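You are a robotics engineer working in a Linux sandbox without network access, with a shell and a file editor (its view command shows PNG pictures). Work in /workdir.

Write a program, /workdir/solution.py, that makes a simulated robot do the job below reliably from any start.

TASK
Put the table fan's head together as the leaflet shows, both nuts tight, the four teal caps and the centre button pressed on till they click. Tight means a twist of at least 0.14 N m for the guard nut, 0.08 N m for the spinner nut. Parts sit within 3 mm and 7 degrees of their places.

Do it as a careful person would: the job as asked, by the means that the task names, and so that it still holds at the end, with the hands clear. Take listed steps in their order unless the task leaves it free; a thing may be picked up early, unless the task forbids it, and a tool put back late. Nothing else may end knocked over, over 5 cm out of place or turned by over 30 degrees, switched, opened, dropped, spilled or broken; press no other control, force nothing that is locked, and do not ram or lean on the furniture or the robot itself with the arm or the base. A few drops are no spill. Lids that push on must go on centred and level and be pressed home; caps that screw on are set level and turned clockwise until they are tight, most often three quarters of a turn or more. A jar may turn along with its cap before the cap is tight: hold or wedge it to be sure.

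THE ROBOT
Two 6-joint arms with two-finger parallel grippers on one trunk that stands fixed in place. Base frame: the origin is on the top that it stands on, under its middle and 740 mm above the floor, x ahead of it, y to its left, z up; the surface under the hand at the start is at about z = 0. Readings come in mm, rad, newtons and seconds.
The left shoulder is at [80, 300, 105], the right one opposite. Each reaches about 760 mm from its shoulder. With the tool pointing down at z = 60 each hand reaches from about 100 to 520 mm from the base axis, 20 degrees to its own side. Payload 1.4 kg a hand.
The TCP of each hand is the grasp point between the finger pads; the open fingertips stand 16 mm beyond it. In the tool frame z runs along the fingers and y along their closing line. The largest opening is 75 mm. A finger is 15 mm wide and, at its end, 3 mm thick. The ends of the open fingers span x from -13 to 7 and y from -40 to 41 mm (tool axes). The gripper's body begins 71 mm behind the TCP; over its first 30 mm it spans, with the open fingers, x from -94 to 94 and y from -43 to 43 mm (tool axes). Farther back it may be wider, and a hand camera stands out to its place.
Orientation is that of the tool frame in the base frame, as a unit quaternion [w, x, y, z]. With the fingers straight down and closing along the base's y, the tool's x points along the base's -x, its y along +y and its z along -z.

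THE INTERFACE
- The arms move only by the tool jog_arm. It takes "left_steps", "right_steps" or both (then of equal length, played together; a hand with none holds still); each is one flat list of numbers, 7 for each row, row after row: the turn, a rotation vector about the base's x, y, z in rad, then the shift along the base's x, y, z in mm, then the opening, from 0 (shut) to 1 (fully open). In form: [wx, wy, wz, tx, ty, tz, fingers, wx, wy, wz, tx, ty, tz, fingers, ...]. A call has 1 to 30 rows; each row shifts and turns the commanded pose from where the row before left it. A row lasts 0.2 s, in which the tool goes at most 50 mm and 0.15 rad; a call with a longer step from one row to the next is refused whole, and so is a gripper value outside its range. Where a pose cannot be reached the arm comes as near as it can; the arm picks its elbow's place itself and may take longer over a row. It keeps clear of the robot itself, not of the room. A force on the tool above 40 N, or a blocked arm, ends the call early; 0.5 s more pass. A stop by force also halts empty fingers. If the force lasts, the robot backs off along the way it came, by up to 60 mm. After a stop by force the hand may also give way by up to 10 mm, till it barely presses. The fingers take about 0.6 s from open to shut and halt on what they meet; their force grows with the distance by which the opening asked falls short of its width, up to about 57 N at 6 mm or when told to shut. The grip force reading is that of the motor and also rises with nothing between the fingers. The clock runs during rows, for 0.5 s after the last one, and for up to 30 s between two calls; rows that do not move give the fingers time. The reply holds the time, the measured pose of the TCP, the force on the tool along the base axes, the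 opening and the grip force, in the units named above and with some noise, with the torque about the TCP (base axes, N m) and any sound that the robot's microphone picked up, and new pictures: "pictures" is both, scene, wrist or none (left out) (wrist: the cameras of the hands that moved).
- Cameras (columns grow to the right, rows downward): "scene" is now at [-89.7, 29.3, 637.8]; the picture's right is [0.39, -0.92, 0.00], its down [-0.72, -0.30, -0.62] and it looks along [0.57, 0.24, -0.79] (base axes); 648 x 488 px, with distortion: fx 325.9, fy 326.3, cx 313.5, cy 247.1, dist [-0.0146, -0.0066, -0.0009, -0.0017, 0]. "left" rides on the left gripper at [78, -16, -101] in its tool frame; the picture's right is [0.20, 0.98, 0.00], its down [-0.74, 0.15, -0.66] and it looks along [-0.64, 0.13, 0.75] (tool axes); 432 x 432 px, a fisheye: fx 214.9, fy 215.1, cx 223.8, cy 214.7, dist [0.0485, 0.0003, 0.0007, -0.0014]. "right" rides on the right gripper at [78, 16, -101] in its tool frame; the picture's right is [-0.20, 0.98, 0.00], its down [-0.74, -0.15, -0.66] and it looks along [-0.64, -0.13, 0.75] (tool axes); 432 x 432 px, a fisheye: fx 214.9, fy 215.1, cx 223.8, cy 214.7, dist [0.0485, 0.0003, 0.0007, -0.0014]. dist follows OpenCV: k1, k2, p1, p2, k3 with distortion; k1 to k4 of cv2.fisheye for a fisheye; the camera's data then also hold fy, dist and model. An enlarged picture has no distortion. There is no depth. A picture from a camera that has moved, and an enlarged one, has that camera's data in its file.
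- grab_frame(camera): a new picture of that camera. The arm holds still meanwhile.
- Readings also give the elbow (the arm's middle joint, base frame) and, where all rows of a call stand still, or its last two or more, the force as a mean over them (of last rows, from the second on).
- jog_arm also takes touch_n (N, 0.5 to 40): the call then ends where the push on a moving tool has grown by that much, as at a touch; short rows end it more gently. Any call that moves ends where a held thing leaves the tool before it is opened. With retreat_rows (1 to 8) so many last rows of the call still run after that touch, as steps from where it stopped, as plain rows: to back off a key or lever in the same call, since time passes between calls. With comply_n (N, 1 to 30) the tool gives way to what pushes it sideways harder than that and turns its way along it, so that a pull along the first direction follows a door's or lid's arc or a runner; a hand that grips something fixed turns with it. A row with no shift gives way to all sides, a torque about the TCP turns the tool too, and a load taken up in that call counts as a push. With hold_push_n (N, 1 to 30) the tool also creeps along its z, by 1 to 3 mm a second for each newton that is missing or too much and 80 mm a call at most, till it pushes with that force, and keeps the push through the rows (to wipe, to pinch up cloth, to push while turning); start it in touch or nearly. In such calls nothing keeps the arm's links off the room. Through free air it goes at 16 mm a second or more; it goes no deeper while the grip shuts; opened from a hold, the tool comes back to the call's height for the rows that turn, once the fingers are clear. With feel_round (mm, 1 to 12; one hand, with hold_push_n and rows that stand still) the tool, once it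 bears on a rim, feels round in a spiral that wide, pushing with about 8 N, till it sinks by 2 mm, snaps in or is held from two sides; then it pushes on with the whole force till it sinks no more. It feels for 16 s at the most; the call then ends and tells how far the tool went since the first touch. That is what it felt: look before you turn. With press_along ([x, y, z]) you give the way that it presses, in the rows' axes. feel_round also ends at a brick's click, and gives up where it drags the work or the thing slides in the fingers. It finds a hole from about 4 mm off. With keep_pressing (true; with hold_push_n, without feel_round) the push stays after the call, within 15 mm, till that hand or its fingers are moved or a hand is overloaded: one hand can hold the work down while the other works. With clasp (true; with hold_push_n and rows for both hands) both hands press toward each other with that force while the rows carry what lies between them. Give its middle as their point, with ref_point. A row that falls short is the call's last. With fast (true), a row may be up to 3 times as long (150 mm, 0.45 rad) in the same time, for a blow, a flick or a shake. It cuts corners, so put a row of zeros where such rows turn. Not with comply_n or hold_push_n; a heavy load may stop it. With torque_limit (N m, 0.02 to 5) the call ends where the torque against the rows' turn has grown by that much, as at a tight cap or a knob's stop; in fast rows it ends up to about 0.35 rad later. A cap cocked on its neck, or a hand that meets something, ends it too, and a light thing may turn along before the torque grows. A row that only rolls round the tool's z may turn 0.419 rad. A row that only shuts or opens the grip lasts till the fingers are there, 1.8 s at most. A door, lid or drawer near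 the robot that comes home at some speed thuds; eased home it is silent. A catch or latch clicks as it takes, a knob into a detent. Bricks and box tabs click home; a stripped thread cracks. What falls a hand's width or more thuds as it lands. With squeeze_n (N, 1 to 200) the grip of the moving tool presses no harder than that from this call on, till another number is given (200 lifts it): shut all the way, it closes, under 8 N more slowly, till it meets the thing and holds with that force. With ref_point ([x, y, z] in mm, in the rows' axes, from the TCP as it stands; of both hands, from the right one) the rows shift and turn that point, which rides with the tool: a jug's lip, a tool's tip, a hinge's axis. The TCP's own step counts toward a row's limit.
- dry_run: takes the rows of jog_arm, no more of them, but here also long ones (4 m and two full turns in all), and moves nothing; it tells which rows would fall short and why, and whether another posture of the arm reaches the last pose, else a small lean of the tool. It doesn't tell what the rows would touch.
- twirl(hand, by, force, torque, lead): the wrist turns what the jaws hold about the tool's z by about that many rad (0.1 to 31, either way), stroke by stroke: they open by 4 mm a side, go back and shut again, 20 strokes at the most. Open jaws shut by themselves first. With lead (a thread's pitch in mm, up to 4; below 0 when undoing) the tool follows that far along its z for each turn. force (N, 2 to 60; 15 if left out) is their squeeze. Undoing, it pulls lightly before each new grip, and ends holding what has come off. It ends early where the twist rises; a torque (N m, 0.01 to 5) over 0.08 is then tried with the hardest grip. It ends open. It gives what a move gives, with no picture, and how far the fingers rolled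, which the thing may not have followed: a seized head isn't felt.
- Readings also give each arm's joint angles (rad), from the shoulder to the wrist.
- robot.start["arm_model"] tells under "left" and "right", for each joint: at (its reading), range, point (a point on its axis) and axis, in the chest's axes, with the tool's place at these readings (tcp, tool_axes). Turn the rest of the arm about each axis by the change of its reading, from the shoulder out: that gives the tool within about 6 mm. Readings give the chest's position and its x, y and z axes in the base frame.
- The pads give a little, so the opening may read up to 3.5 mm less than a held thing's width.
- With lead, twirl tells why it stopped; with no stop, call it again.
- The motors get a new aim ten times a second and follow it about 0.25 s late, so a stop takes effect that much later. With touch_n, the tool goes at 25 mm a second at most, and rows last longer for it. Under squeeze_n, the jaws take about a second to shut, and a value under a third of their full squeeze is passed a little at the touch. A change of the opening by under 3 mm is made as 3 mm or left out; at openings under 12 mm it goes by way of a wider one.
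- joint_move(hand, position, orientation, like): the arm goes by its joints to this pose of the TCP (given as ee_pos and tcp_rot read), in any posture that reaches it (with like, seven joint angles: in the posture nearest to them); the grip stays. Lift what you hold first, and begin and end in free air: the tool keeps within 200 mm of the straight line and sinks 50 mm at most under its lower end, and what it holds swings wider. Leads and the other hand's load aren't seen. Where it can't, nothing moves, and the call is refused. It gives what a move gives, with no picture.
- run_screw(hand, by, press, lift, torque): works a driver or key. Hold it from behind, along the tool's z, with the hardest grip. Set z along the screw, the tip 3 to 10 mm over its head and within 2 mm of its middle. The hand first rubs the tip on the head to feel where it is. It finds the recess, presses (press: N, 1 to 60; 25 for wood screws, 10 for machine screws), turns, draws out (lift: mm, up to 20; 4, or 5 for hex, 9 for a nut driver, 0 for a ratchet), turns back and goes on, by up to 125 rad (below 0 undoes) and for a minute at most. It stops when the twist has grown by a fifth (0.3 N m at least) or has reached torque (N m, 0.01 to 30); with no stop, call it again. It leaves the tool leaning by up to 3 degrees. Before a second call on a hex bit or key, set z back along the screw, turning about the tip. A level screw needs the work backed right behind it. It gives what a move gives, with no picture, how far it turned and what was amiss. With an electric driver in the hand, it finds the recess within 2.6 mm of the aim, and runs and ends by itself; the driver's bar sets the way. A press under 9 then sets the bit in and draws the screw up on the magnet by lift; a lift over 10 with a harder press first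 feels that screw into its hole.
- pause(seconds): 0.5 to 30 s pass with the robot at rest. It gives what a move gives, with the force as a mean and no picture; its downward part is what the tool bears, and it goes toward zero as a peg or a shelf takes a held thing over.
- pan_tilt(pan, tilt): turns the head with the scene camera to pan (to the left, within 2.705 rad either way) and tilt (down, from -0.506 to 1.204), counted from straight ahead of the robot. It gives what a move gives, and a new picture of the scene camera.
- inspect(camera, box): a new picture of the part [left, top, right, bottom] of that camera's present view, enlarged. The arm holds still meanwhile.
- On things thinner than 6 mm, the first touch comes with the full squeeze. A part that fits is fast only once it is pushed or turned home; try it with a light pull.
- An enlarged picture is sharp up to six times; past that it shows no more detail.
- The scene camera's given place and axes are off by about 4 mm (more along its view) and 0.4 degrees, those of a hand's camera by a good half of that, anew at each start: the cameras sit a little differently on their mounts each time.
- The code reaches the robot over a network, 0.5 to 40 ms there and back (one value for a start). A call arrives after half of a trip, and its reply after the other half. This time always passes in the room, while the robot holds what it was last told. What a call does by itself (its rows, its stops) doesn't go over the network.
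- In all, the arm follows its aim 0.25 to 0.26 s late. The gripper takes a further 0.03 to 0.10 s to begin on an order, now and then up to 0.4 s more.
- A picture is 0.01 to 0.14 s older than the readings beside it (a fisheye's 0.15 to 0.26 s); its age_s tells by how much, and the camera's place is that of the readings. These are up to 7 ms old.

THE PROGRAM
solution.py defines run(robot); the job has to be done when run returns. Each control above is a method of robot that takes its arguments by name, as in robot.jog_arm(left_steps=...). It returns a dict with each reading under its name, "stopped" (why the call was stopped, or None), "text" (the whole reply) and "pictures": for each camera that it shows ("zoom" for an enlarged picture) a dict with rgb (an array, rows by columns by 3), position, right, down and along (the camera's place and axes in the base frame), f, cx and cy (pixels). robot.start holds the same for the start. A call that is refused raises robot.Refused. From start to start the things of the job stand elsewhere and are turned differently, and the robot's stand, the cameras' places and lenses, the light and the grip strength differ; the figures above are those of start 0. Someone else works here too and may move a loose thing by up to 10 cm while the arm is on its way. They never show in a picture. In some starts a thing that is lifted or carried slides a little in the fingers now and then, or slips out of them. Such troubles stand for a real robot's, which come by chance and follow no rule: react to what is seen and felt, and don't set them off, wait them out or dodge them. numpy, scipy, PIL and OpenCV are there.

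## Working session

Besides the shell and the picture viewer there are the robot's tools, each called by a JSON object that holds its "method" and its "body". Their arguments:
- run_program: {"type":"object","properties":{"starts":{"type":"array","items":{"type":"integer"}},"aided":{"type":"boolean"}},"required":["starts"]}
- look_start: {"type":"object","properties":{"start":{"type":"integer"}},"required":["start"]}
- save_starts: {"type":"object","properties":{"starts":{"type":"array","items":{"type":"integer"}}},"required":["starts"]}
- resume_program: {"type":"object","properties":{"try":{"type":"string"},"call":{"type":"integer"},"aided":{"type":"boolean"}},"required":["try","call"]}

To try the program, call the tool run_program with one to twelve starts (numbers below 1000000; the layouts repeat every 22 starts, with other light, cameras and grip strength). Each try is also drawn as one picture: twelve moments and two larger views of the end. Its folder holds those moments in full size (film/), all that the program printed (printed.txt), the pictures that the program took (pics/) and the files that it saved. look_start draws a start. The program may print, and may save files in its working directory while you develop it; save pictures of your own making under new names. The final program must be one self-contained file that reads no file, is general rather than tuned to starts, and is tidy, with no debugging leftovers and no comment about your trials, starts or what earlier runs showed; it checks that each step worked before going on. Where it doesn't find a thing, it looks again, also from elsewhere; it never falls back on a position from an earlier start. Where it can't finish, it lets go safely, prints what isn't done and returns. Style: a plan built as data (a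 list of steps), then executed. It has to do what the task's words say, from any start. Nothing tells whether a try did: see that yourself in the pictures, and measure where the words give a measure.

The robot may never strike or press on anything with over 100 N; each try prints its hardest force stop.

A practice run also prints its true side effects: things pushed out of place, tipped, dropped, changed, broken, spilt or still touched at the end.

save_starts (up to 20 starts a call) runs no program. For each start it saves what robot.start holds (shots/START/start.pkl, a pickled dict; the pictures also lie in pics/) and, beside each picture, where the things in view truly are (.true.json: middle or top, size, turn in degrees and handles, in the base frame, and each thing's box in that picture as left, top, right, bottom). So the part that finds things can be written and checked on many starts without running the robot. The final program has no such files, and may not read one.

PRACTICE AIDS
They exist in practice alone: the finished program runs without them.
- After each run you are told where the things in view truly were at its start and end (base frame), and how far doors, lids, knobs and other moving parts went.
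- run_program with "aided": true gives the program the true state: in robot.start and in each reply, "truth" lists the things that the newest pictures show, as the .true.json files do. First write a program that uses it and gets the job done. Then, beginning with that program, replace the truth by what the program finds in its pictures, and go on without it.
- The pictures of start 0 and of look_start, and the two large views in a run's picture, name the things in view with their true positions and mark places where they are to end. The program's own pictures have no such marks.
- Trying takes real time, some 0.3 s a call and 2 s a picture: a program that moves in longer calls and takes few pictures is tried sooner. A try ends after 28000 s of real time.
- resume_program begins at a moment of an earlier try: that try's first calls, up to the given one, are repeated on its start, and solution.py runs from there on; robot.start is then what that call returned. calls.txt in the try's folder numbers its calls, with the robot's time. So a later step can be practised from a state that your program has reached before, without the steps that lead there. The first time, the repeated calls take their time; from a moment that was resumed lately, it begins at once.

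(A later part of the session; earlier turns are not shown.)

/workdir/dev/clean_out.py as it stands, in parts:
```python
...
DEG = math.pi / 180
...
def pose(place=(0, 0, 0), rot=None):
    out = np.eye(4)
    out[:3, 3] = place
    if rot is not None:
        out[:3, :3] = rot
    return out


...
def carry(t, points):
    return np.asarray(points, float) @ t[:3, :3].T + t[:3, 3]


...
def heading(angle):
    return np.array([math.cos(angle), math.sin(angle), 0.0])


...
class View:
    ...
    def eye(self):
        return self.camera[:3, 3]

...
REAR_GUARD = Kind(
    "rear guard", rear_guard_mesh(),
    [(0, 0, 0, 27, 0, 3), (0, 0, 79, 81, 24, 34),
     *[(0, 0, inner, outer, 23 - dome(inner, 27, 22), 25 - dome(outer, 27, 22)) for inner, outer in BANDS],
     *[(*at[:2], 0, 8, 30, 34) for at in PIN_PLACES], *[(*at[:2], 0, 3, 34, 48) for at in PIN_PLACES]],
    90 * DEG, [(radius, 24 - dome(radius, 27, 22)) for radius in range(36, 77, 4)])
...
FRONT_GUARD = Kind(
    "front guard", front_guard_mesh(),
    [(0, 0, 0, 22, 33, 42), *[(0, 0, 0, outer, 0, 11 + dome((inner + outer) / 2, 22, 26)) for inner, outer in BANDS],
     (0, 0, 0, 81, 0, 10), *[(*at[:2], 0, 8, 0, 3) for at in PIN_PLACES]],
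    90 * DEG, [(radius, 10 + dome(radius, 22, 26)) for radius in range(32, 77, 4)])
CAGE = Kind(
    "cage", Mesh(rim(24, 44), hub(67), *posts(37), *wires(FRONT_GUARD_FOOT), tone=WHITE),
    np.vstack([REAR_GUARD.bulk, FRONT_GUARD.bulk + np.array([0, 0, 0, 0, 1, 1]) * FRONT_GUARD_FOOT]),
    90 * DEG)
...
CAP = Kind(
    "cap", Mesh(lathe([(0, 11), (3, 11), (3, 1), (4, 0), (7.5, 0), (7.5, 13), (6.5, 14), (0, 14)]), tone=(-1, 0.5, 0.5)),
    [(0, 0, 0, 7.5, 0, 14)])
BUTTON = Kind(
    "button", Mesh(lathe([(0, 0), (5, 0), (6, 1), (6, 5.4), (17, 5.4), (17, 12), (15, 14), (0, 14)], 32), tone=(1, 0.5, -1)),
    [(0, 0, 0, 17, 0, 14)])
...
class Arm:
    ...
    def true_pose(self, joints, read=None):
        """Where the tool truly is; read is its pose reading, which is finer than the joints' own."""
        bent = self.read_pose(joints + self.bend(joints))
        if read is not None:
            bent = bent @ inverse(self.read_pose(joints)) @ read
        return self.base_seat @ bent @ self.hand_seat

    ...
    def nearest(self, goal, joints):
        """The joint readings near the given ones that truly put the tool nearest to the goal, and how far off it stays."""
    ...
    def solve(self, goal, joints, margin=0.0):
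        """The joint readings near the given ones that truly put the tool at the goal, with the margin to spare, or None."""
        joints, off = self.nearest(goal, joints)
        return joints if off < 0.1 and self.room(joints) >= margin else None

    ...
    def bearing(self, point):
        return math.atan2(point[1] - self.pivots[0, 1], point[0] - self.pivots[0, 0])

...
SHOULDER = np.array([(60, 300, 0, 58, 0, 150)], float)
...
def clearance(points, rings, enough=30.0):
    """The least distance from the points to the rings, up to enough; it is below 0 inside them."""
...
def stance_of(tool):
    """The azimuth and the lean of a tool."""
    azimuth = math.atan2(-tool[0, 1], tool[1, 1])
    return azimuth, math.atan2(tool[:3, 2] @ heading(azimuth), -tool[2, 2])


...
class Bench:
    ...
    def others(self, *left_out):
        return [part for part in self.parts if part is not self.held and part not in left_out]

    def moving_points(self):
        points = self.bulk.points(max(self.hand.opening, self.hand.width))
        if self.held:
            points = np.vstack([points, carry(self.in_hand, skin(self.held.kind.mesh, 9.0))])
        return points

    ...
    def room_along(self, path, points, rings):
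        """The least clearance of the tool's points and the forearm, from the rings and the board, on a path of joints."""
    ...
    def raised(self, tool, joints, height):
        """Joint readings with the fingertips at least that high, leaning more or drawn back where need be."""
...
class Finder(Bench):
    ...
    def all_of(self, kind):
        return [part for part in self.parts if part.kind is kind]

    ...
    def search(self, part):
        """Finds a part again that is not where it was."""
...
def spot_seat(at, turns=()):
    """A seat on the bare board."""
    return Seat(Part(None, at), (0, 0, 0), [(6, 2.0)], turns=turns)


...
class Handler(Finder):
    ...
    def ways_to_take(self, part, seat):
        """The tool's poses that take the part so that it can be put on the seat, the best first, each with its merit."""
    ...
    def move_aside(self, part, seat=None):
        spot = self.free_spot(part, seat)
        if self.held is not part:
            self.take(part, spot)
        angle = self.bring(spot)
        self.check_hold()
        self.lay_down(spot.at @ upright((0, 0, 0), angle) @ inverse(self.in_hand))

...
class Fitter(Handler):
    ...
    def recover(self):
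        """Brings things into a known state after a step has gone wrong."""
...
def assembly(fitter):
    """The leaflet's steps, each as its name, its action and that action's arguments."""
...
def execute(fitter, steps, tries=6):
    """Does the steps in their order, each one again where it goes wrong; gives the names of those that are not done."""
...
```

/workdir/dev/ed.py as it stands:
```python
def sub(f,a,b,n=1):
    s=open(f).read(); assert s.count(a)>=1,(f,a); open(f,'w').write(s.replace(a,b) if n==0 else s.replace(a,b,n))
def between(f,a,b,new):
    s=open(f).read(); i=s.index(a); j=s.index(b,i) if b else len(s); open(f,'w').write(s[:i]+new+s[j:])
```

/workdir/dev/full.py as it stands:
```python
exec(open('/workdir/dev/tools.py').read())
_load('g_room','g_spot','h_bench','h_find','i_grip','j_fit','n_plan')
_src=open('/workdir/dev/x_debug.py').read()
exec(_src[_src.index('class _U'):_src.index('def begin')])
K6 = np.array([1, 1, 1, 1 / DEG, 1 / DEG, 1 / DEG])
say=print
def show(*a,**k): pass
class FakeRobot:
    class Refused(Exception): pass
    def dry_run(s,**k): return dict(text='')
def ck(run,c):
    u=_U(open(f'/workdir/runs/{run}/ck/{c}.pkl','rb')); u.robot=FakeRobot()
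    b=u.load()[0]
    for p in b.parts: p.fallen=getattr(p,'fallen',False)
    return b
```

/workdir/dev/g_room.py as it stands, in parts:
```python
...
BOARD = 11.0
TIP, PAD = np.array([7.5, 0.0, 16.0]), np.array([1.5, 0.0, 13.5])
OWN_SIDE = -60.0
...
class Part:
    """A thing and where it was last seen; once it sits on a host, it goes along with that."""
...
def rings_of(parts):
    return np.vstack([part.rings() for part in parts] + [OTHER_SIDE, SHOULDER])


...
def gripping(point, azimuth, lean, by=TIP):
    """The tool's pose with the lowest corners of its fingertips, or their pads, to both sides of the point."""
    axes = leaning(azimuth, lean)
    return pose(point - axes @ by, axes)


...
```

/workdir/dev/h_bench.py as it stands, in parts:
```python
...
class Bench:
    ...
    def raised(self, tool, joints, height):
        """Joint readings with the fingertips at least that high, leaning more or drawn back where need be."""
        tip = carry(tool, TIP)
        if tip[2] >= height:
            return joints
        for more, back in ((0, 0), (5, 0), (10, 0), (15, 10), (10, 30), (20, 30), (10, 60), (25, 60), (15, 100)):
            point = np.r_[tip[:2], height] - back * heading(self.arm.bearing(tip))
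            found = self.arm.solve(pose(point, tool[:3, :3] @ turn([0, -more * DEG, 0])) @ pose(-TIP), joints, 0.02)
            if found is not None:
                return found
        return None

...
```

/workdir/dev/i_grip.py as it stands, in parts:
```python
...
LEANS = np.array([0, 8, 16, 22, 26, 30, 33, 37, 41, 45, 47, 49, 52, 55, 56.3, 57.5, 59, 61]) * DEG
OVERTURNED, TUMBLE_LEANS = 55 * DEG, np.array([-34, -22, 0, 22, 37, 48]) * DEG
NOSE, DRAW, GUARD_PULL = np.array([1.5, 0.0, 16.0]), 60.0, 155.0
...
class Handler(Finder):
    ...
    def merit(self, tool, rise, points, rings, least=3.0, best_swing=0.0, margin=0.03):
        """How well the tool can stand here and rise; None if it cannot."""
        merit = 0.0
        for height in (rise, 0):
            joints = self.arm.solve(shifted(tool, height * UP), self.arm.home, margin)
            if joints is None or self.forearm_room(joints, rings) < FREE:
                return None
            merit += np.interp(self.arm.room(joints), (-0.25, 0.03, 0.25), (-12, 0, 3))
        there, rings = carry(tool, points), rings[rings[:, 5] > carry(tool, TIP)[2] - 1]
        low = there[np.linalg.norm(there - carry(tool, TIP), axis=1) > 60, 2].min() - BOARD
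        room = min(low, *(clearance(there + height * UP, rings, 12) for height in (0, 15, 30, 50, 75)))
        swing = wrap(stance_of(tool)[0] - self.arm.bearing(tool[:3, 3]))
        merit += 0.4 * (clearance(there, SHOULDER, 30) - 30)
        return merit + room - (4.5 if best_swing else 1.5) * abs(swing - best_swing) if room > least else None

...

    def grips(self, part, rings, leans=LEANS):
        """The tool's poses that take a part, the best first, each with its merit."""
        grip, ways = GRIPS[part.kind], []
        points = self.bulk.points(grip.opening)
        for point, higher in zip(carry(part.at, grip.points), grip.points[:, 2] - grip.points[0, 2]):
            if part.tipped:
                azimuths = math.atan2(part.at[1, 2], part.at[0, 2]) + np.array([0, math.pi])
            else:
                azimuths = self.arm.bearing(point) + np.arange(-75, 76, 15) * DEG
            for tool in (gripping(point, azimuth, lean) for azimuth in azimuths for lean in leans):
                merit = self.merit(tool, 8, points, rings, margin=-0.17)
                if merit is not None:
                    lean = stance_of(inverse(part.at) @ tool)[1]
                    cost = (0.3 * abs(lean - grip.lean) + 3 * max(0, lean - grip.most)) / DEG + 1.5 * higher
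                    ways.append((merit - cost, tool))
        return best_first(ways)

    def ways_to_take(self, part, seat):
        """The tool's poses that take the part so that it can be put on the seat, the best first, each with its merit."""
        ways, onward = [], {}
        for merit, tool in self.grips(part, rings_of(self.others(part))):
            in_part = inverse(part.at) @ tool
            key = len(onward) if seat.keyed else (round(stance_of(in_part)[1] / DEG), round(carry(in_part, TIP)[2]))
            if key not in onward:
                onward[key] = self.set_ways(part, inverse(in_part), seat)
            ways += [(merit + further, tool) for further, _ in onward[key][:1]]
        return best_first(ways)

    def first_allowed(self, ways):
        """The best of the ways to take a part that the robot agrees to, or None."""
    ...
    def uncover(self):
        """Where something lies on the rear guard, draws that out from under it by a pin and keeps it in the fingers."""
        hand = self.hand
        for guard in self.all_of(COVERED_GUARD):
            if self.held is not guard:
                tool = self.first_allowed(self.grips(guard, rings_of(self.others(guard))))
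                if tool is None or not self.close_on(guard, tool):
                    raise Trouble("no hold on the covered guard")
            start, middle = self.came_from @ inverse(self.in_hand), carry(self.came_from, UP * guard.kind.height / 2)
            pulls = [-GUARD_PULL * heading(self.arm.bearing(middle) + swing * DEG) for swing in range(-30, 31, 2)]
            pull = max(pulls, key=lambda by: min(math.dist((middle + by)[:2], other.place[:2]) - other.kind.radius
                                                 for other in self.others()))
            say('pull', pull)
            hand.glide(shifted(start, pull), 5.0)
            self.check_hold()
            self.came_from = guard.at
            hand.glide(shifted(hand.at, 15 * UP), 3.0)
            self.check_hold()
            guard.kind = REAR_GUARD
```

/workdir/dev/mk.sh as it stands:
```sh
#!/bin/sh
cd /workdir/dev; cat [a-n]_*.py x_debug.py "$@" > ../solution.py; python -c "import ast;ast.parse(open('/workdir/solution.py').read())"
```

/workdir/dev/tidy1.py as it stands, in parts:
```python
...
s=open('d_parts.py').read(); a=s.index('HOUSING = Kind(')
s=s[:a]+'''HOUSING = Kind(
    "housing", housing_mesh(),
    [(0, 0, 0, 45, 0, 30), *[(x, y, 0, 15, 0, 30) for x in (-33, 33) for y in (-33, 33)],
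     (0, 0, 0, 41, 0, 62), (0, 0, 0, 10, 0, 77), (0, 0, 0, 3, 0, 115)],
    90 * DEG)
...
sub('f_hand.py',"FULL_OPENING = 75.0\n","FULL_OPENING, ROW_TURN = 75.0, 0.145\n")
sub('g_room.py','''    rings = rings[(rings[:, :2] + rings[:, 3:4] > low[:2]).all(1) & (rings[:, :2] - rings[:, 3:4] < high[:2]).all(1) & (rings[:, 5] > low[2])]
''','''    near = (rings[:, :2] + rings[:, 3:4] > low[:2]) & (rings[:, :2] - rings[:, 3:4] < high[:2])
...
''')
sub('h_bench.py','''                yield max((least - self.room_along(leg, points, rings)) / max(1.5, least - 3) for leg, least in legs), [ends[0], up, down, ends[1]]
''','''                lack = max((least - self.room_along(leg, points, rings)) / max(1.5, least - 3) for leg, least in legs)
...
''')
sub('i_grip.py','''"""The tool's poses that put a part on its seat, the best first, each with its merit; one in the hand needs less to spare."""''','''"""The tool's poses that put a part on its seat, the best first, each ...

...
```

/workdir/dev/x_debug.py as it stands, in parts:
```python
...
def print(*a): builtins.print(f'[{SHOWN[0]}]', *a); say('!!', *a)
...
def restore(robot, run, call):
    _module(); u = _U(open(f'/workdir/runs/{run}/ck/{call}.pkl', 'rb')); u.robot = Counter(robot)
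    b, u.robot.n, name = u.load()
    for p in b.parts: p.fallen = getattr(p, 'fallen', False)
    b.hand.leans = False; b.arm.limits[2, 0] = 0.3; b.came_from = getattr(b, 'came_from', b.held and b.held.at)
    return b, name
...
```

```bash
cd /workdir/dev; cat > /tmp/e.py <<'E'
from ed import *
f='i_grip.py'
sub(f,"OVERTURNED, TUMBLE_LEANS","ALL_LEANS = np.r_[np.array([-34, -22, -10]) * DEG, LEANS]\nOVERTURNED, TUMBLE_LEANS")
sub(f,"""    def grips(self, part, rings, leans=LEANS):""","""    def grips(self, part, rings, leans=ALL_LEANS):""")
sub(f,"""            for tool in (gripping(point, azimuth, lean) for azimuth in azimuths for lean in leans):
""","""            for azimuth, lean in itertools.product(azimuths, leans):
                tool = gripping(point, azimuth, lean, TIP if lean >= 0 else HEEL)
""")
sub(f,"for merit, tool in self.grips(part, rings_of(self.others(part))):","for merit, tool in self.grips(part, rings_of(self.others(part)), LEANS if seat.host.kind else ALL_LEANS):")
sub(f,"self.first_allowed(self.grips(guard, rings_of(self.others(guard))))","self.first_allowed(self.grips(guard, rings_of(self.others(guard)), LEANS))")
sub('g_room.py',"TIP, PAD = np.array([7.5, 0.0, 16.0]), np.array([1.5, 0.0, 13.5])","TIP, HEEL, PAD = np.array([(7.5, 0.0, 16.0), (-4.0, 0.0, 16.0), (1.5, 0.0, 13.5)])")
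E
PYTHONPATH=. python /tmp/e.py; grep -n "self.grips(" *_*.py | grep -v "^z\|^clean\|^x_"; cat > z6.py <<'E'
exec(open('/workdir/dev/full.py').read())
import re, multiprocessing as mp
run='072_start232'
def at_step(name):
    c=[int(re.search(r'call (\d+)',l)[1]) for l in open(f'/workdir/runs/{run}/log.txt') if '== '+name in l][0]
    return ck(run,c)
def steps_of(b):
    if not b.all_of(FRONT_GUARD):
        cage = b.all_of(CAGE)[0]; cage.kind = REAR_GUARD; b.parts.append(Part(FRONT_GUARD, np.eye(4))); steps = assembly(b); b.parts.pop(); cage.kind = CAGE
        return steps
    return assembly(b)
def one(a):
    name,xs,ys=a
    b=at_step(name); st=[s for s in steps_of(b) if s[0].startswith(name)][0]
    seat=[s for s in st if isinstance(s,Seat)][0]; part=st[2] if isinstance(st[2],Part) else [c for c in b.all_of(CAP) if c.host is None][0]
    b.parts=[p for p in b.parts if p.host or p is b.housing or p is part]
    out=[name]
    for y in ys:
        row=''
        for x in xs:
            part.at=pose((x,y,BOARD))
            if math.dist((x,y),(510,100))<50+part.kind.radius*0.7 or math.dist((x,y),(60,300))<50+part.kind.radius*0.8: row+='   '; continue
            r=rings_of(b.others(part)); g=b.grips(part,r,LEANS[::3]); n=b.grips(part,r,ALL_LEANS[:3])
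            row+=(' + ' if len(g)>3 else ' n ' if len(n)>2 else ' ? ' if g or n else ' X ')
        out.append(f'{y:4d}'+row)
    out.append('    '+''.join(f'{x//10:2d} ' for x in xs))
    return '\n'.join(out)
xs=list(range(140,880,40)); ys=list(range(320,-30,-40))
with mp.Pool(2) as p:
    for r in p.imap(one,[(n,xs,ys) for n in ('press the centre','put the front guard','put the propeller','put the rear guard')]): print(r,flush=True)
E
time python z6.py
```

```text
i_grip.py:134:        for merit, tool in self.grips(part, rings_of(self.others(part)), LEANS if seat.host.kind else ALL_LEANS):
i_grip.py:208:            elif seat.host.kind is not None and self.grips(part, rings_of(self.others(part))):
i_grip.py:259:        ways = self.grips(part, rings_of(others + [cage]), LEANS[4:10])
i_grip.py:419:                tool = self.first_allowed(self.grips(guard, rings_of(self.others(guard)), LEANS))
press the centre
 320 n  +  +  +  +  +  +  +  +  +  +  +  +  +  +  ?  X  X  X 
 280 n  +  +  +  +  +  +  +  +  +  +  +  +  +  +  ?  X  X  X 
 240 n  +  +  +  +  +  +  +  +  +  +  +  +  +  +  ?  X  X  X 
 200 +  +  +  +  +  +  +  +  +  ?  ?  ?  +  +  +  ?  X  X  X 
 160 +  +  +  +  +  +  +  ?  X     X  X  X  ?  ?  X  X  X  X 
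 120 +  +  +  +  +  +  +  X           X  X  ?  ?  X  X  X  X 
  80 +  +  +  +  +  +  +  X           X  X  X  X  X  X  X  X 
  40 +  +  +  +  +  +  +  ?  X     X  X  X  X  X  X  X  X  X 
   0 +  +  +  +  +  +  +  ?  X  X  X  X  X  X  X  X  X  X  X 
    14 18 22 26 30 34 38 42 46 50 54 58 62 66 70 74 78 82 86 
put the front guard
 320       +  +  +  +  +  +  +  +  +  +  +  +  +  +  X  X  X 
 280       +  +  +  +  +  +  +  +  +  +  +  +  +  +  X  X  X 
 240    +  +  +  +  +  +  +  +  +  +  +  +  +  +  ?  X  X  X 
 200    +  +  +  +  +  +  +           +  +  +  +  ?  X  X  X 
 160 +  +  +  +  +  +  +                 X  +  +  ?  X  X  X 
 120 +  +  +  +  +  +  +                    ?  ?  X  X  X  X 
  80 +  +  +  +  +  +  +                    ?  ?  X  X  X  X 
  40 +  +  +  +  +  +  +                 X  X  X  X  X  X  X 
   0 +  +  +  +  +  +  +  X           X  X  X  X  X  X  X  X 
    14 18 22 26 30 34 38 42 46 50 54 58 62 66 70 74 78 82 86 
put the propeller
 320    +  +  +  +  +  +  +  +  +  +  +  +  +  +  +  X  X  X 
 280    +  +  +  +  +  +  +  +  +  +  +  +  +  +  +  X  X  X 
 240    +  +  +  +  +  +  +  +  +  +  +  +  +  +  +  X  X  X 
 200 +  +  +  +  +  +  +  +  +  +  +  +  +  +  +  +  X  X  X 
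 160 +  +  +  +  +  +  +  +              X  +  +  +  X  X  X 
 120 +  +  +  +  +  +  +                 X  +  ?  ?  X  X  X 
  80 +  +  +  +  +  +  +                 X  ?  ?  X  X  X  X 
  40 +  +  +  +  +  +  +  +              X  X  X  X  X  X  X 
   0 +  +  +  +  +  +  +  +  X  X  X  X  X  X  X  X  X  X  X 
    14 18 22 26 30 34 38 42 46 50 54 58 62 66 70 74 78 82 86 
put the rear guard
 320       +  +  +  +  +  +  +  +  +  +  +  +  +  +  +  +  X 
 280       +  +  +  +  +  +  +  +  +  +  +  +  +  +  +  +  X 
 240    +  +  +  +  +  +  +  +  +  +  +  +  +  +  +  +  ?  X 
 200    +  +  +  +  +  +  +           +  +  +  +  +  +  ?  X 
 160 +  +  +  +  +  +  +                 +  +  +  +  +  ?  X 
 120 +  +  +  +  +  +  +                    +  +  +  +  X  X 
  80 +  +  +  +  +  +  +                    +  +  +  +  X  X 
  40 +  +  +  +  +  +  +                 +  +  +  +  ?  X  X 
   0 +  +  +  +  +  +  +  +           +  +  +  +  ?  ?  X  X 
    14 18 22 26 30 34 38 42 46 50 54 58 62 66 70 74 78 82 86 
real	3m34.813s
user	6m7.520s
sys	0m1.518s
```

```bash
cd /workdir/dev; cat > x6.py <<'E'

def run(robot):
    try:
        b, step = restore(robot, '072_start234', 660)
        b.recover()
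        cage = b.all_of(CAGE)[0]; cage.kind = REAR_GUARD; b.parts.append(Part(FRONT_GUARD, np.eye(4))); steps = assembly(b); b.parts.pop(); cage.kind = CAGE
        button = b.all_of(BUTTON)[0]
        for place in ((153, 284), (150, 250)):
            b.free_spot = lambda part, seat: spot_seat(pose((*place, BOARD)))
            b.move_aside(button); del b.free_spot
            print('laid', button.place)
            if place[1] > 260: b.move_aside(button, steps[-1][3]); print('back', button.place)
        print(execute(b, steps[-1:]))
        execute(b, [("withdraw", b.withdraw)])
    except Exception: print(traceback.format_exc()[-900:])
E
sh mk.sh x6.py
```

```text
(no output)
```

{"method": "resume_program", "body": {"try": "072_start234", "call": 660}}

```text
start 234: the program ran to its end; ended at 1113 s after 53 calls; force stops 0; side effects: none; picture: runs/076_start234/film.png
truly, at the start (base frame, mm): rear guard middle [775.0, 83.0, 35.0], turned 180.0 degrees; shaft spacer middle [535.0, 260.0, 24.0], turned -180.0 degrees; fan propeller middle [642.0, 231.0, 21.0], turned 180.0 degrees; front guard middle [289.0, 111.0, 32.0], turned -168.0 degrees; guard nut middle [519.0, 205.0, 17.0], turned -178.0 degrees; spinner nut middle [423.0, 133.0, 20.0], turned 27.0 degrees; guard cap middle [385.0, 253.0, 18.0], turned -20.0 degrees; guard cap middle [435.0, 175.0, 18.0], turned -64.0 degrees; guard cap middle [305.0, 237.0, 18.0], turned 3.0 degrees; guard cap middle [434.0, 224.0, 18.0], turned 157.0 degrees; centre button middle [161.0, 91.0, 18.0], turned -2.0 degrees; fan job board middle [510.0, 145.0, 21.0], turned 180.0 degrees; fan housing middle [510.0, 100.0, 69.0], turned 180.0 degrees; fan head leaflet middle [583.0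, -147.0, 133.0], turned -177.0 degrees
truly, at the end (base frame, mm): rear guard middle [510.0, 100.0, 97.0], turned -178.0 degrees; fan propeller middle [509.0, 104.0, 108.0], turned 165.0 degrees; front guard middle [511.0, 100.0, 128.0], turned -178.0 degrees; spinner nut middle [510.0, 100.0, 127.0], turned 120.0 degrees; guard cap middle [407.0, 288.0, 18.0], turned -46.0 degrees; guard cap middle [577.0, 38.0, 117.0], turned 28.0 degrees; guard cap middle [434.0, 224.0, 18.0], turned 157.0 degrees; centre button middle [136.0, 256.0, 18.0], turned 132.0 degrees; fan head leaflet middle [583.0, -147.0, 133.0], turned -177.0 degrees; fan job board middle [510.0, 145.0, 21.0], turned 180.0 degrees; fan housing middle [510.0, 100.0, 69.0], turned 180.0 degrees
[5] laid [152.12 283.35 12.49]
[9]  if self.pick_up(part, tool):
       ~~~~~~~~~~~~^^^^^^^^^^^^
  File "solution.py", line 1694, in pick_up
    if not self.close_on(part, tool):
           ~~~~~~~~~~~~~^^^^^^^^^^^^
  File "solution.py", line 1677, in close_on
    if not self.reach_for(part, tool):
           ~~~~~~~~~~~~~~^^^^^^^^^^^^
  File "solution.py", line 1660, in reach_for
    self.travel(self.arm.true_pose(above))
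    ~~~~~~~~~~~^^^^^^^^^^^^^^^^^^^^^^^^^^^
  File "solution.py", line 1241, in travel
    self.hand.drive(path[1:], 12.0 if len(path) > 4 else 22.0 if self.held else 35.0, after=0)
    ~~~~~~~~~~~~~~~^^^^^^^^^^^^^^^^^^^^^^^^^^^^^^^^^^^^^^^^^^^^^^^^^^^^^^^^^^^^^^^^^^^^^^^^^^^
  File "solution.py", line 801, in drive
    raise Trouble(f"the arm was stopped: {self.stopped.split(';')[0]}")
<run_path>.Trouble: the arm was stopped: stopped in row 7 (left hand): the arm was blocked (arm near the robot's body)
```

```bash
cd /workdir; cat runs/076_start234/log.txt | cut -c1-260 | head -40; tail -32 runs/076_start234/calls.txt | tr '\n' ';'
```

```text
[0] aside button [173.09 97.00 10.83] [153.00 284.00 11.00]
[0] way merit 9.8 [-135.87 -34.00] elbow 2.01 [179.93 103.64 26.26]
[0] detour [-4.02, -3.99, -3.46, -3.37]
[1]  lying button 0.96 279 [174.27 95.35 12.58] [1.18 -1.65 1.75 0.03 0.03 0.24]
[2]  lying button 0.94 375 [173.95 94.54 12.69] [-0.32 -0.81 0.11 0.03 -0.00 -0.06]
[2]  down t1054 tip [180.95 101.20 28.11] az-135.9 lean-34.1 w48.0 g0.1 F [-0.30 0.20 0.90] M [-0.01 0.01 0.01]
[2]  shut t1056 tip [180.82 101.08 27.82] az-135.8 lean-34.1 w32.5 g31.9 F [-0.18 -0.53 0.44] M [0.01 0.00 0.04]
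[3]  held 0.97 [-0.22 -0.09 -0.25 0.95 0.86 -0.04] 32.5
[3] bring [-2.20 -34.05] [0.10 0.20 2.27 1.33 1.51 0.10]
[4]  held 0.97 [-0.02 0.01 -0.33 0.08 0.08 -0.02] 32.5
[4]  put t1067 tip [143.50 283.77 26.88] az-2.1 lean-34.1 w32.5 g31.8 F [0.30 -0.40 1.60] M [0.00 0.00 -0.02]
[4]  open t1068 tip [143.79 284.17 26.49] az-1.8 lean-34.1 w47.7 g0.0 F [-0.23 0.17 0.58] M [0.00 0.02 0.02]
[5]  lying button 0.95 343 [152.12 283.35 12.49] [-1.08 -0.23 1.32 0.07 0.07 0.01]
[5] !! laid [152.12 283.35 12.49]
[5] aside button [152.12 283.35 12.49] [330.00 286.00 11.00]
[5] draw button [152.12 283.35 12.49] [-10.61 -59.05 -0.00] [155.83 304.02 26.49] [-0.98 0.10 0.14 0.18 0.56 0.81 -0.00 0.82 -0.57]
[5] detour [-0.88]
[6]  lying button 0.96 226 [153.43 282.82 11.46] [1.32 -0.52 -1.03 0.15 0.14 0.28]
[6]  over t1086 tip [151.50 304.39 32.38] az-10.1 lean0.5 w0.0 g14.9 F [-0.20 -0.30 -0.40] M [-0.02 -0.04 0.00]
[6]  on t1096 tip [150.40 307.31 21.68] az-11.8 lean-2.8 w0.0 g14.8 F [-1.40 -0.10 1.10] M [0.02 0.04 0.01]
[6]  drawn t1100 tip [140.36 252.48 26.63] az-13.7 lean-5.3 w0.0 g15.7 F [-0.30 0.30 2.40] M [-0.01 0.02 -0.03]
[6] detour [-0.24]
[7] spot button 0.81 [148.00 260.00 11.00]
[8]  fallen button ['0:0.94', '1:0.95', '41:0.35', '64:0.18', '86:0.12', '89:0.17', '90:0.14', '91:0.34', '131:0.22', '142:0.28', '178:0.62'] 237 [146.50 260.90 10.52]
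[9] way merit 9.7 [20.73 -10.00] elbow 2.51 [135.91 256.89 21.52]
[9] detour [-0.11, -0.11, -0.11]
[9]    >> ['stops so far: 1', "stopped in row 7 (left hand): the arm was blocked (arm near the robot's body); the commanded pose is now the m"]
[9] !!  if self.pick_up(part, tool):
       ~~~~~~~~~~~~^^^^^^^^^^^^
  File "solution.py", line 1694, in pick_up
    if not self.close_on(part, tool):
           ~~~~~~~~~~~~~^^^^^^^^^^^^
  File "solution.py", line 1677, in close_on
    if not self.reach_for(part, tool):
           ~~~~~~~~~~~~~~^^^^^^^^^^^^
  File "solution.py", line 1660, in reach_for
    self.travel(self.arm.true_pose(above))
    ~~~~~~~~~~~^^^^^^^^^^^^^^^^^^^^^^^^^^^
  File "solution.py", line 1241, in travel
    self.hand.drive(path[1:], 12.0 if len(path) > 4 else 22.0 if self.held else 35.0, after=0)
682 1065.6 s jog_arm;683 1067.1 s jog_arm;684 1068.1 s jog_arm;685 1069.4 s jog_arm;686 1069.5 s inspect;687 1072.7 s dry_run;688 1072.7 s dry_run;689 1076.9 s dry_run;690 1077.4 s dry_run;691 1080.9 s jog_arm;692 1082.0 s pause;693 1083.9 s jog_arm;694 1084.0 s inspect;695 1086.3 s jog_arm;696 1087.8 s jog_arm;697 1089.4 s jog_arm;698 1091.0 s jog_arm;699 1092.5 s jog_arm;700 1094.1 s jog_arm;701 1095.6 s jog_arm;702 1100.4 s jog_arm;703 1101.5 s jog_arm;704 1103.3 s jog_arm;705 1104.4 s jog_arm;706 1104.7 s dry_run;707 1107.7 s jog_arm;708 1108.7 s pause;709 1108.8 s grab_frame;710 1109.0 s inspect;711 1110.8 s dry_run;712 1111.0 s dry_run;713 1113.0 s jog_arm;
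```

View /workdir/runs/076_start234/film.png

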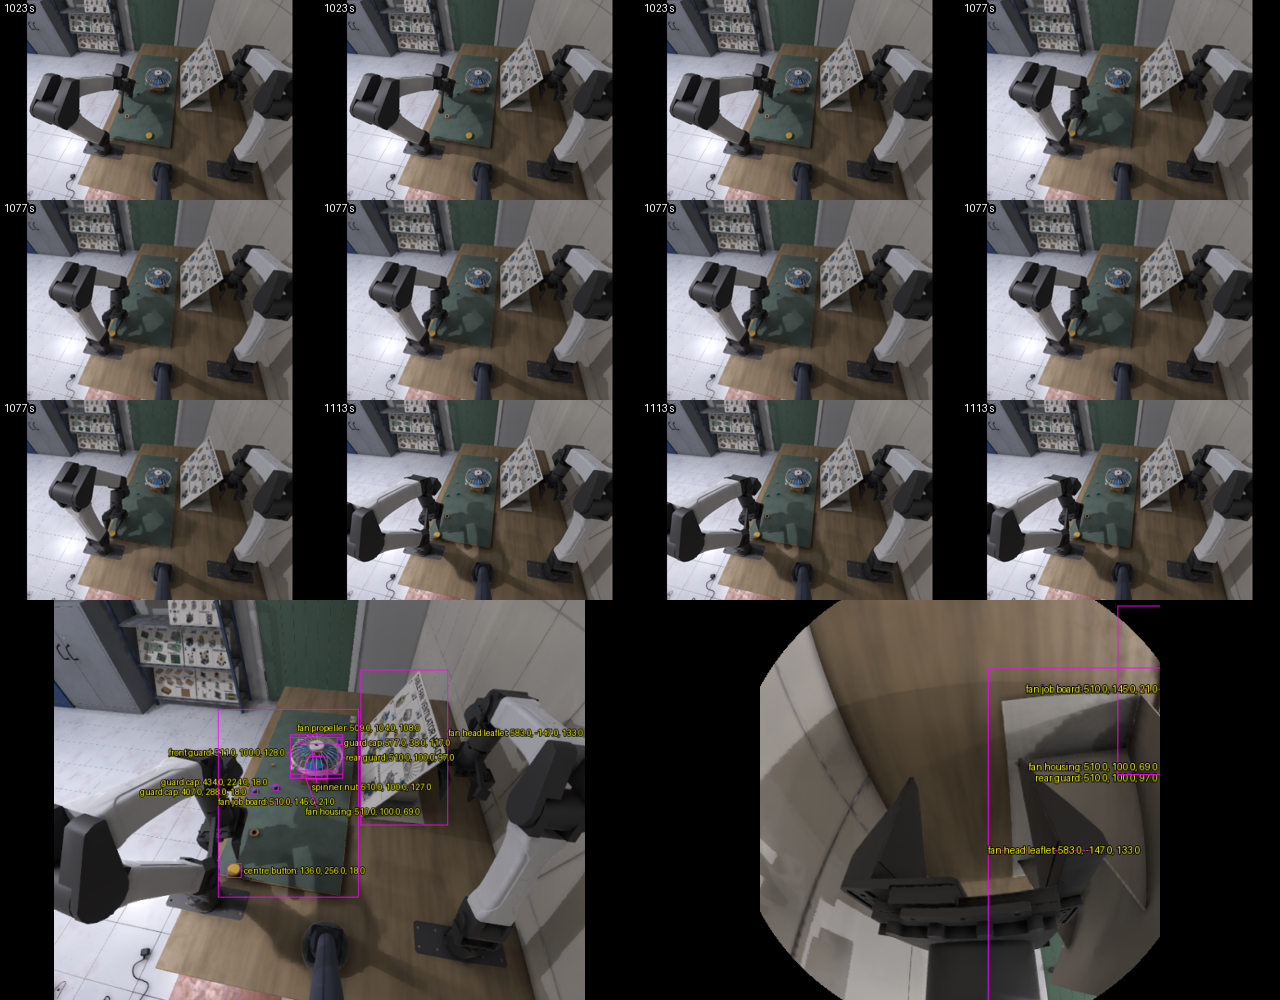

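```bash
cd /workdir/dev; cat > z7.py <<'E'
exec(open('/workdir/dev/full.py').read())
np.set_printoptions(formatter={'float': lambda v: f'{v:.2f}'}, linewidth=200)
b=ck('072_start234',660); b.held=None
bt=b.all_of(BUTTON)[0]
for place in ((152,283),(146,261),(145,315),(170,300)):
    bt.at=pose((*place,BOARD)); print(place)
    ways=b.ways_to_take(bt,spot_seat(pose((330,286,BOARD))))
    b.hand.opening=48; b.hand.width=48
    pts,rings=b.moving_points(),rings_of(b.others())
    for m,tool in ways[:8]:
        low=b.arm.nearest(tool,b.arm.home)[0]; out=[]
        for h in (carry(tool,TIP)[2]+32,100,150):
            j=b.raised(tool,low,h)
            out.append('none' if j is None else f'{carry(b.arm.true_pose(j),TIP)} {stance_of(b.arm.true_pose(j))[1]/DEG:.0f} room{b.room_along([low,j],pts,SHOULDER):.0f}')
        print(f' {m:.1f}',np.array(stance_of(tool))/DEG,low,*out,sep=' | ')
E
python z7.py
```

```text
(152, 283)
 9.2 | [-10.41 -34.00] | [0.17 0.20 2.27 1.33 1.53 0.02] | [142.62 284.72 58.42] -34 room9 | none | none
 8.8 | [34.59 -10.00] | [-0.15 -0.35 2.51 1.21 1.45 0.48] | [142.68 276.57 53.98] -10 room8 | [142.67 276.57 100.00] -0 room2 | none
 8.7 | [4.59 -34.00] | [0.02 0.19 2.28 1.33 1.47 0.12] | [142.49 282.24 58.42] -34 room9 | none | none
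 7.7 | [-25.41 -34.00] | [0.33 0.19 2.28 1.33 1.59 -0.07] | [143.39 287.09 58.42] -34 room9 | none | none
 7.1 | [34.59 0.00] | [-0.09 -0.50 2.55 1.16 1.53 0.55] | [152.00 283.00 51.98] -0 room4 | [152.00 283.00 100.00] -0 room4 | none
 7.0 | [34.59 -22.00] | [-0.24 -0.10 2.43 1.25 1.39 0.38] | [143.22 276.95 56.29] -22 room9 | none | none
 6.0 | [19.59 -34.00] | [-0.13 0.17 2.31 1.32 1.41 0.21] | [143.02 279.80 58.42] -34 room9 | none | none
 5.0 | [-40.41 -34.00] | [0.48 0.17 2.31 1.32 1.65 -0.16] | [144.74 289.18 58.42] -34 room9 | none | none
(146, 261)
 9.6 | [20.66 -10.00] | [0.09 -0.34 2.51 1.20 1.45 0.48] | [135.40 257.00 53.98] -10 room8 | [135.40 257.00 100.00] -0 room3 | none
 9.5 | [-24.34 -34.00] | [0.42 0.20 2.27 1.34 1.53 0.02] | [137.31 264.93 58.42] -34 room9 | none | none
 9.0 | [-9.34 -34.00] | [0.26 0.19 2.28 1.33 1.47 0.11] | [136.59 262.55 58.42] -34 room9 | none | none
 8.2 | [20.66 -22.00] | [0.01 -0.10 2.43 1.24 1.39 0.38] | [136.02 257.24 56.29] -22 room9 | none | none
 8.0 | [-39.34 -34.00] | [0.57 0.19 2.28 1.33 1.59 -0.07] | [138.62 267.04 58.42] -34 room9 | none | none
 8.0 | [20.66 0.00] | [0.15 -0.50 2.55 1.16 1.53 0.55] | [146.00 261.00 51.98] -0 room5 | [146.00 261.00 100.00] -0 room5 | none
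 6.3 | [5.66 -34.00] | [0.11 0.17 2.30 1.32 1.41 0.21] | [136.51 260.06 58.42] -34 room9 | none | none
 5.2 | [-54.34 -34.00] | [0.72 0.17 2.31 1.32 1.65 -0.16] | [140.44 268.75 58.42] -34 room9 | none | none
(145, 315)
 6.7 | [10.07 -34.00] | [-0.18 0.17 2.30 1.33 1.53 0.03] | [135.61 313.33 58.42] -34 room9 | none | none
 6.1 | [25.07 -34.00] | [-0.34 0.17 2.31 1.33 1.47 0.11] | [136.36 310.96 58.42] -34 room9 | none | none
 5.4 | [-4.93 -34.00] | [-0.02 0.17 2.31 1.33 1.59 -0.06] | [135.50 315.82 58.42] -34 room9 | none | none
 1.3 | [-19.93 -34.00] | [0.14 0.15 2.34 1.32 1.64 -0.15] | [136.04 318.25 58.42] -34 room9 | none | none
 1.0 | [40.07 -34.00] | [-0.50 0.15 2.34 1.32 1.42 0.20] | [137.70 308.86 58.42] -34 room9 | none | none
 -2.1 | [10.07 -22.00] | [-0.18 -0.06 2.40 1.26 1.53 0.03] | [134.50 313.13 56.29] -22 room3 | none | none
 -2.4 | [-4.93 -22.00] | [-0.04 -0.07 2.41 1.26 1.57 -0.08] | [134.38 315.92 56.29] -22 room3 | none | none
 -2.4 | [25.07 -22.00] | [-0.32 -0.07 2.41 1.26 1.49 0.14] | [135.34 310.48 56.29] -22 room3 | none | none
(170, 300)
 20.0 | [45.05 0.00] | [-0.24 -0.42 2.51 1.12 1.53 0.58] | [170.00 300.00 51.98] -0 room9 | [170.00 300.00 100.00] -0 room9 | none
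 18.3 | [45.05 -10.00] | [-0.30 -0.28 2.47 1.18 1.45 0.51] | [162.00 291.98 53.98] -10 room9 | [162.00 291.98 100.00] -10 room9 | none
 17.8 | [60.05 0.00] | [-0.31 -0.46 2.53 1.14 1.53 0.77] | [170.00 300.00 51.98] -0 room9 | [170.00 300.00 100.00] -0 room9 | none
 17.7 | [45.05 8.00] | [-0.14 -0.57 2.56 1.11 1.62 0.68] | [170.00 300.00 51.98] 8 room9 | [170.00 300.00 100.00] 8 room9 | none
 15.2 | [45.05 -22.00] | [-0.38 -0.04 2.38 1.23 1.38 0.41] | [162.47 292.45 56.29] -22 room9 | none | none
 15.2 | [60.05 -10.00] | [-0.39 -0.33 2.50 1.18 1.43 0.68] | [164.35 290.19 53.98] -10 room9 | [164.34 290.19 100.00] -5 room9 | none
 13.7 | [60.05 -22.00] | [-0.51 -0.10 2.43 1.22 1.34 0.54] | [164.68 290.76 56.29] -22 room9 | none | none
 13.6 | [30.05 -22.00] | [-0.26 -0.00 2.34 1.25 1.43 0.28] | [160.77 294.66 56.29] -22 room9 | none | none
```

```bash
cd /workdir/dev; cat > /tmp/e.py <<'E'
from ed import *
f='i_grip.py'
sub(f,"np.r_[np.array([-34, -22, -10]) * DEG, LEANS]","np.r_[-34 * DEG, -22 * DEG, LEANS]")
sub(f,"merit += 0.4 * (clearance(there, SHOULDER, 30) - 30)","merit += 0.7 * (clearance(there, SHOULDER, 30) - 30)")
f='h_bench.py'
between(f,'''        """Joint readings with the fingertips at least''','''            found = self.arm.solve(pose(point''','''        """Joint readings with the fingertips at least that high; where need be, leaning more and nearer mid reach."""
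        tip = carry(tool, TIP)
        if tip[2] >= height:
            return joints
        inward = heading(self.arm.bearing(tip)) * (-1 if math.dist(tip[:2], self.arm.pivots[0, :2]) > 160 else 1)
        for more, back in ((0, 0), (5, 0), (10, 0), (15, 10), (10, 30), (20, 30), (10, 60), (25, 60), (15, 100), (40, 100)):
            point = np.r_[tip[:2], height] + back * inward
''')
E
PYTHONPATH=. python /tmp/e.py; sed -i 's/((152,283),(146,261),(145,315),(170,300))/((152,283),(146,261),(145,315),(162,290),(170,300))/; s/ways\[:8\]/ways[:4]/' z7.py; python z7.py
```

```text
(152, 283)
 7.3 | [-10.41 -34.00] | [0.17 0.20 2.27 1.33 1.53 0.02] | [142.62 284.72 58.42] -34 room9 | [201.62 273.88 100.00] -9 room9 | [240.96 266.66 149.99] 6 room9
 6.7 | [4.59 -34.00] | [0.02 0.19 2.28 1.33 1.47 0.12] | [142.49 282.24 58.42] -34 room9 | [201.15 269.68 100.00] -9 room9 | [240.28 261.30 149.99] 6 room9
 5.0 | [-25.41 -34.00] | [0.33 0.19 2.28 1.33 1.59 -0.07] | [143.39 287.09 58.42] -34 room9 | [202.68 277.98 100.00] -9 room9 | [242.23 271.91 149.99] 6 room9
 2.0 | [19.59 -34.00] | [-0.13 0.17 2.31 1.32 1.41 0.21] | [143.02 279.80 58.42] -34 room9 | [201.32 265.69 100.00] -9 room9 | [240.21 256.27 149.99] 6 room9
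(146, 261)
 7.9 | [-24.34 -34.00] | [0.42 0.20 2.27 1.34 1.53 0.02] | [137.31 264.93 58.42] -34 room9 | [191.97 240.21 100.00] -9 room9 | [228.41 223.72 149.99] 6 room9
 7.3 | [-9.34 -34.00] | [0.26 0.19 2.28 1.33 1.47 0.11] | [136.59 262.55 58.42] -34 room9 | [190.51 236.25 100.00] -9 room9 | [226.47 218.71 149.99] 6 room9
 5.5 | [-39.34 -34.00] | [0.57 0.19 2.28 1.33 1.59 -0.07] | [138.62 267.04 58.42] -34 room9 | [193.97 243.92 100.00] -9 room9 | [230.89 228.49 149.99] 6 room9
 2.6 | [20.66 -22.00] | [0.01 -0.10 2.43 1.24 1.39 0.38] | [136.02 257.24 56.29] -22 room9 | [144.73 252.34 100.00] -7 room9 | [223.22 208.30 150.00] 18 room9
(145, 315)
 2.9 | [10.07 -34.00] | [-0.18 0.17 2.30 1.33 1.53 0.03] | [135.61 313.33 58.42] -34 room9 | [194.67 323.82 100.00] -9 room9 | [234.06 330.82 149.99] 6 room9
 2.0 | [25.07 -34.00] | [-0.34 0.17 2.31 1.33 1.47 0.11] | [136.36 310.96 58.42] -34 room9 | [195.73 319.56 100.00] -9 room9 | [235.33 325.29 149.99] 6 room9
 0.9 | [-4.93 -34.00] | [-0.02 0.17 2.31 1.33 1.59 -0.06] | [135.50 315.82 58.42] -34 room9 | [194.20 328.20 100.00] -9 room9 | [233.35 336.45 149.99] 6 room9
 -4.8 | [-19.93 -34.00] | [0.14 0.15 2.34 1.32 1.64 -0.15] | [136.04 318.25 58.42] -34 room9 | [194.34 332.32 100.00] -9 room9 | [233.24 341.71 149.99] 6 room9
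(162, 290)
 11.4 | [-5.54 -34.00] | [0.09 0.23 2.24 1.34 1.53 0.03] | [152.51 290.92 58.42] -34 room9 | [212.22 285.13 100.00] -9 room9 | [252.03 281.26 149.99] 6 room9
 11.2 | [9.46 -34.00] | [-0.06 0.22 2.25 1.34 1.47 0.12] | [152.59 288.43 58.42] -34 room9 | [212.13 281.06 100.00] -9 room9 | [251.83 276.14 149.99] 6 room9
 11.1 | [39.46 0.00] | [-0.16 -0.46 2.53 1.14 1.53 0.56] | [162.00 290.00 51.98] -0 room9 | [162.00 290.00 100.00] -0 room9 | [221.72 284.20 150.00] 10 room9
 10.4 | [-20.54 -34.00] | [0.24 0.22 2.25 1.34 1.59 -0.07] | [153.07 293.35 58.42] -34 room9 | [212.91 289.13 100.00] -9 room9 | [252.82 286.32 149.99] 6 room9
(170, 300)
 16.2 | [45.05 0.00] | [-0.24 -0.42 2.51 1.12 1.53 0.58] | [170.00 300.00 51.98] -0 room9 | [170.00 300.00 100.00] -0 room9 | [200.00 300.03 150.00] 20 room9
 14.2 | [45.05 -22.00] | [-0.38 -0.04 2.38 1.23 1.38 0.41] | [162.47 292.45 56.29] -22 room9 | [172.43 291.72 100.00] -7 room9 | [262.20 285.20 150.00] 18 room9
 12.7 | [60.05 0.00] | [-0.31 -0.46 2.53 1.14 1.53 0.77] | [170.00 300.00 51.98] -0 room9 | [170.00 300.00 100.00] -0 room9 | [230.00 300.05 150.00] 25 room9
 11.8 | [60.05 -22.00] | [-0.51 -0.10 2.43 1.22 1.34 0.54] | [164.68 290.76 56.29] -22 room9 | [174.63 289.88 100.00] -7 room9 | [264.29 282.06 150.00] 18 room9
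```

```bash
cd /workdir/dev; sh mk.sh x6.py
```

```text
(no output)
```

{"method": "resume_program", "body": {"try": "072_start234", "call": 660}}

```text
start 234: the program ran to its end; ended at 1235 s after 158 calls; force stops 0; side effects: none; picture: runs/077_start234/film.png
truly, at the start (base frame, mm): rear guard middle [775.0, 83.0, 35.0], turned 180.0 degrees; shaft spacer middle [535.0, 260.0, 24.0], turned -180.0 degrees; fan propeller middle [642.0, 231.0, 21.0], turned 180.0 degrees; front guard middle [289.0, 111.0, 32.0], turned -168.0 degrees; guard nut middle [519.0, 205.0, 17.0], turned -178.0 degrees; spinner nut middle [423.0, 133.0, 20.0], turned 27.0 degrees; guard cap middle [385.0, 253.0, 18.0], turned -20.0 degrees; guard cap middle [435.0, 175.0, 18.0], turned -64.0 degrees; guard cap middle [305.0, 237.0, 18.0], turned 3.0 degrees; guard cap middle [434.0, 224.0, 18.0], turned 157.0 degrees; centre button middle [161.0, 91.0, 18.0], turned -2.0 degrees; fan job board middle [510.0, 145.0, 21.0], turned 180.0 degrees; fan housing middle [510.0, 100.0, 69.0], turned 180.0 degrees; fan head leaflet middle [583.0, -147.0, 133.0], turned -177.0 degrees
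truly, at the end (base frame, mm): rear guard middle [510.0, 100.0, 97.0], turned -178.0 degrees; fan propeller middle [509.0, 104.0, 108.0], turned 165.0 degrees; front guard middle [510.0, 100.0, 128.0], turned -178.0 degrees; guard nut middle [510.0, 100.0, 82.0], turned 79.0 degrees; spinner nut middle [510.0, 100.0, 127.0], turned 120.0 degrees; guard cap middle [602.0, 157.0, 18.0], turned -41.0 degrees; guard cap middle [407.0, 288.0, 18.0], turned -46.0 degrees; guard cap middle [577.0, 38.0, 117.0], turned 28.0 degrees; guard cap middle [434.0, 224.0, 18.0], turned 157.0 degrees; centre button middle [510.0, 100.0, 150.0], turned 158.0 degrees; fan head leaflet middle [583.0, -147.0, 133.0], turned -177.0 degrees; fan job board middle [510.0, 145.0, 21.0], turned 180.0 degrees; fan housing middle [510.0, 100.0, 69.0], turned 180.0 degrees
[5] laid [151.20 283.79 12.13]
[10] back [330.54 285.51 12.24]
[15] laid [150.42 250.20 10.37]
[20] press the centre button on: the arm was stopped: stopped in row 11 (left hand): the held thing left the tool
[34] []
```

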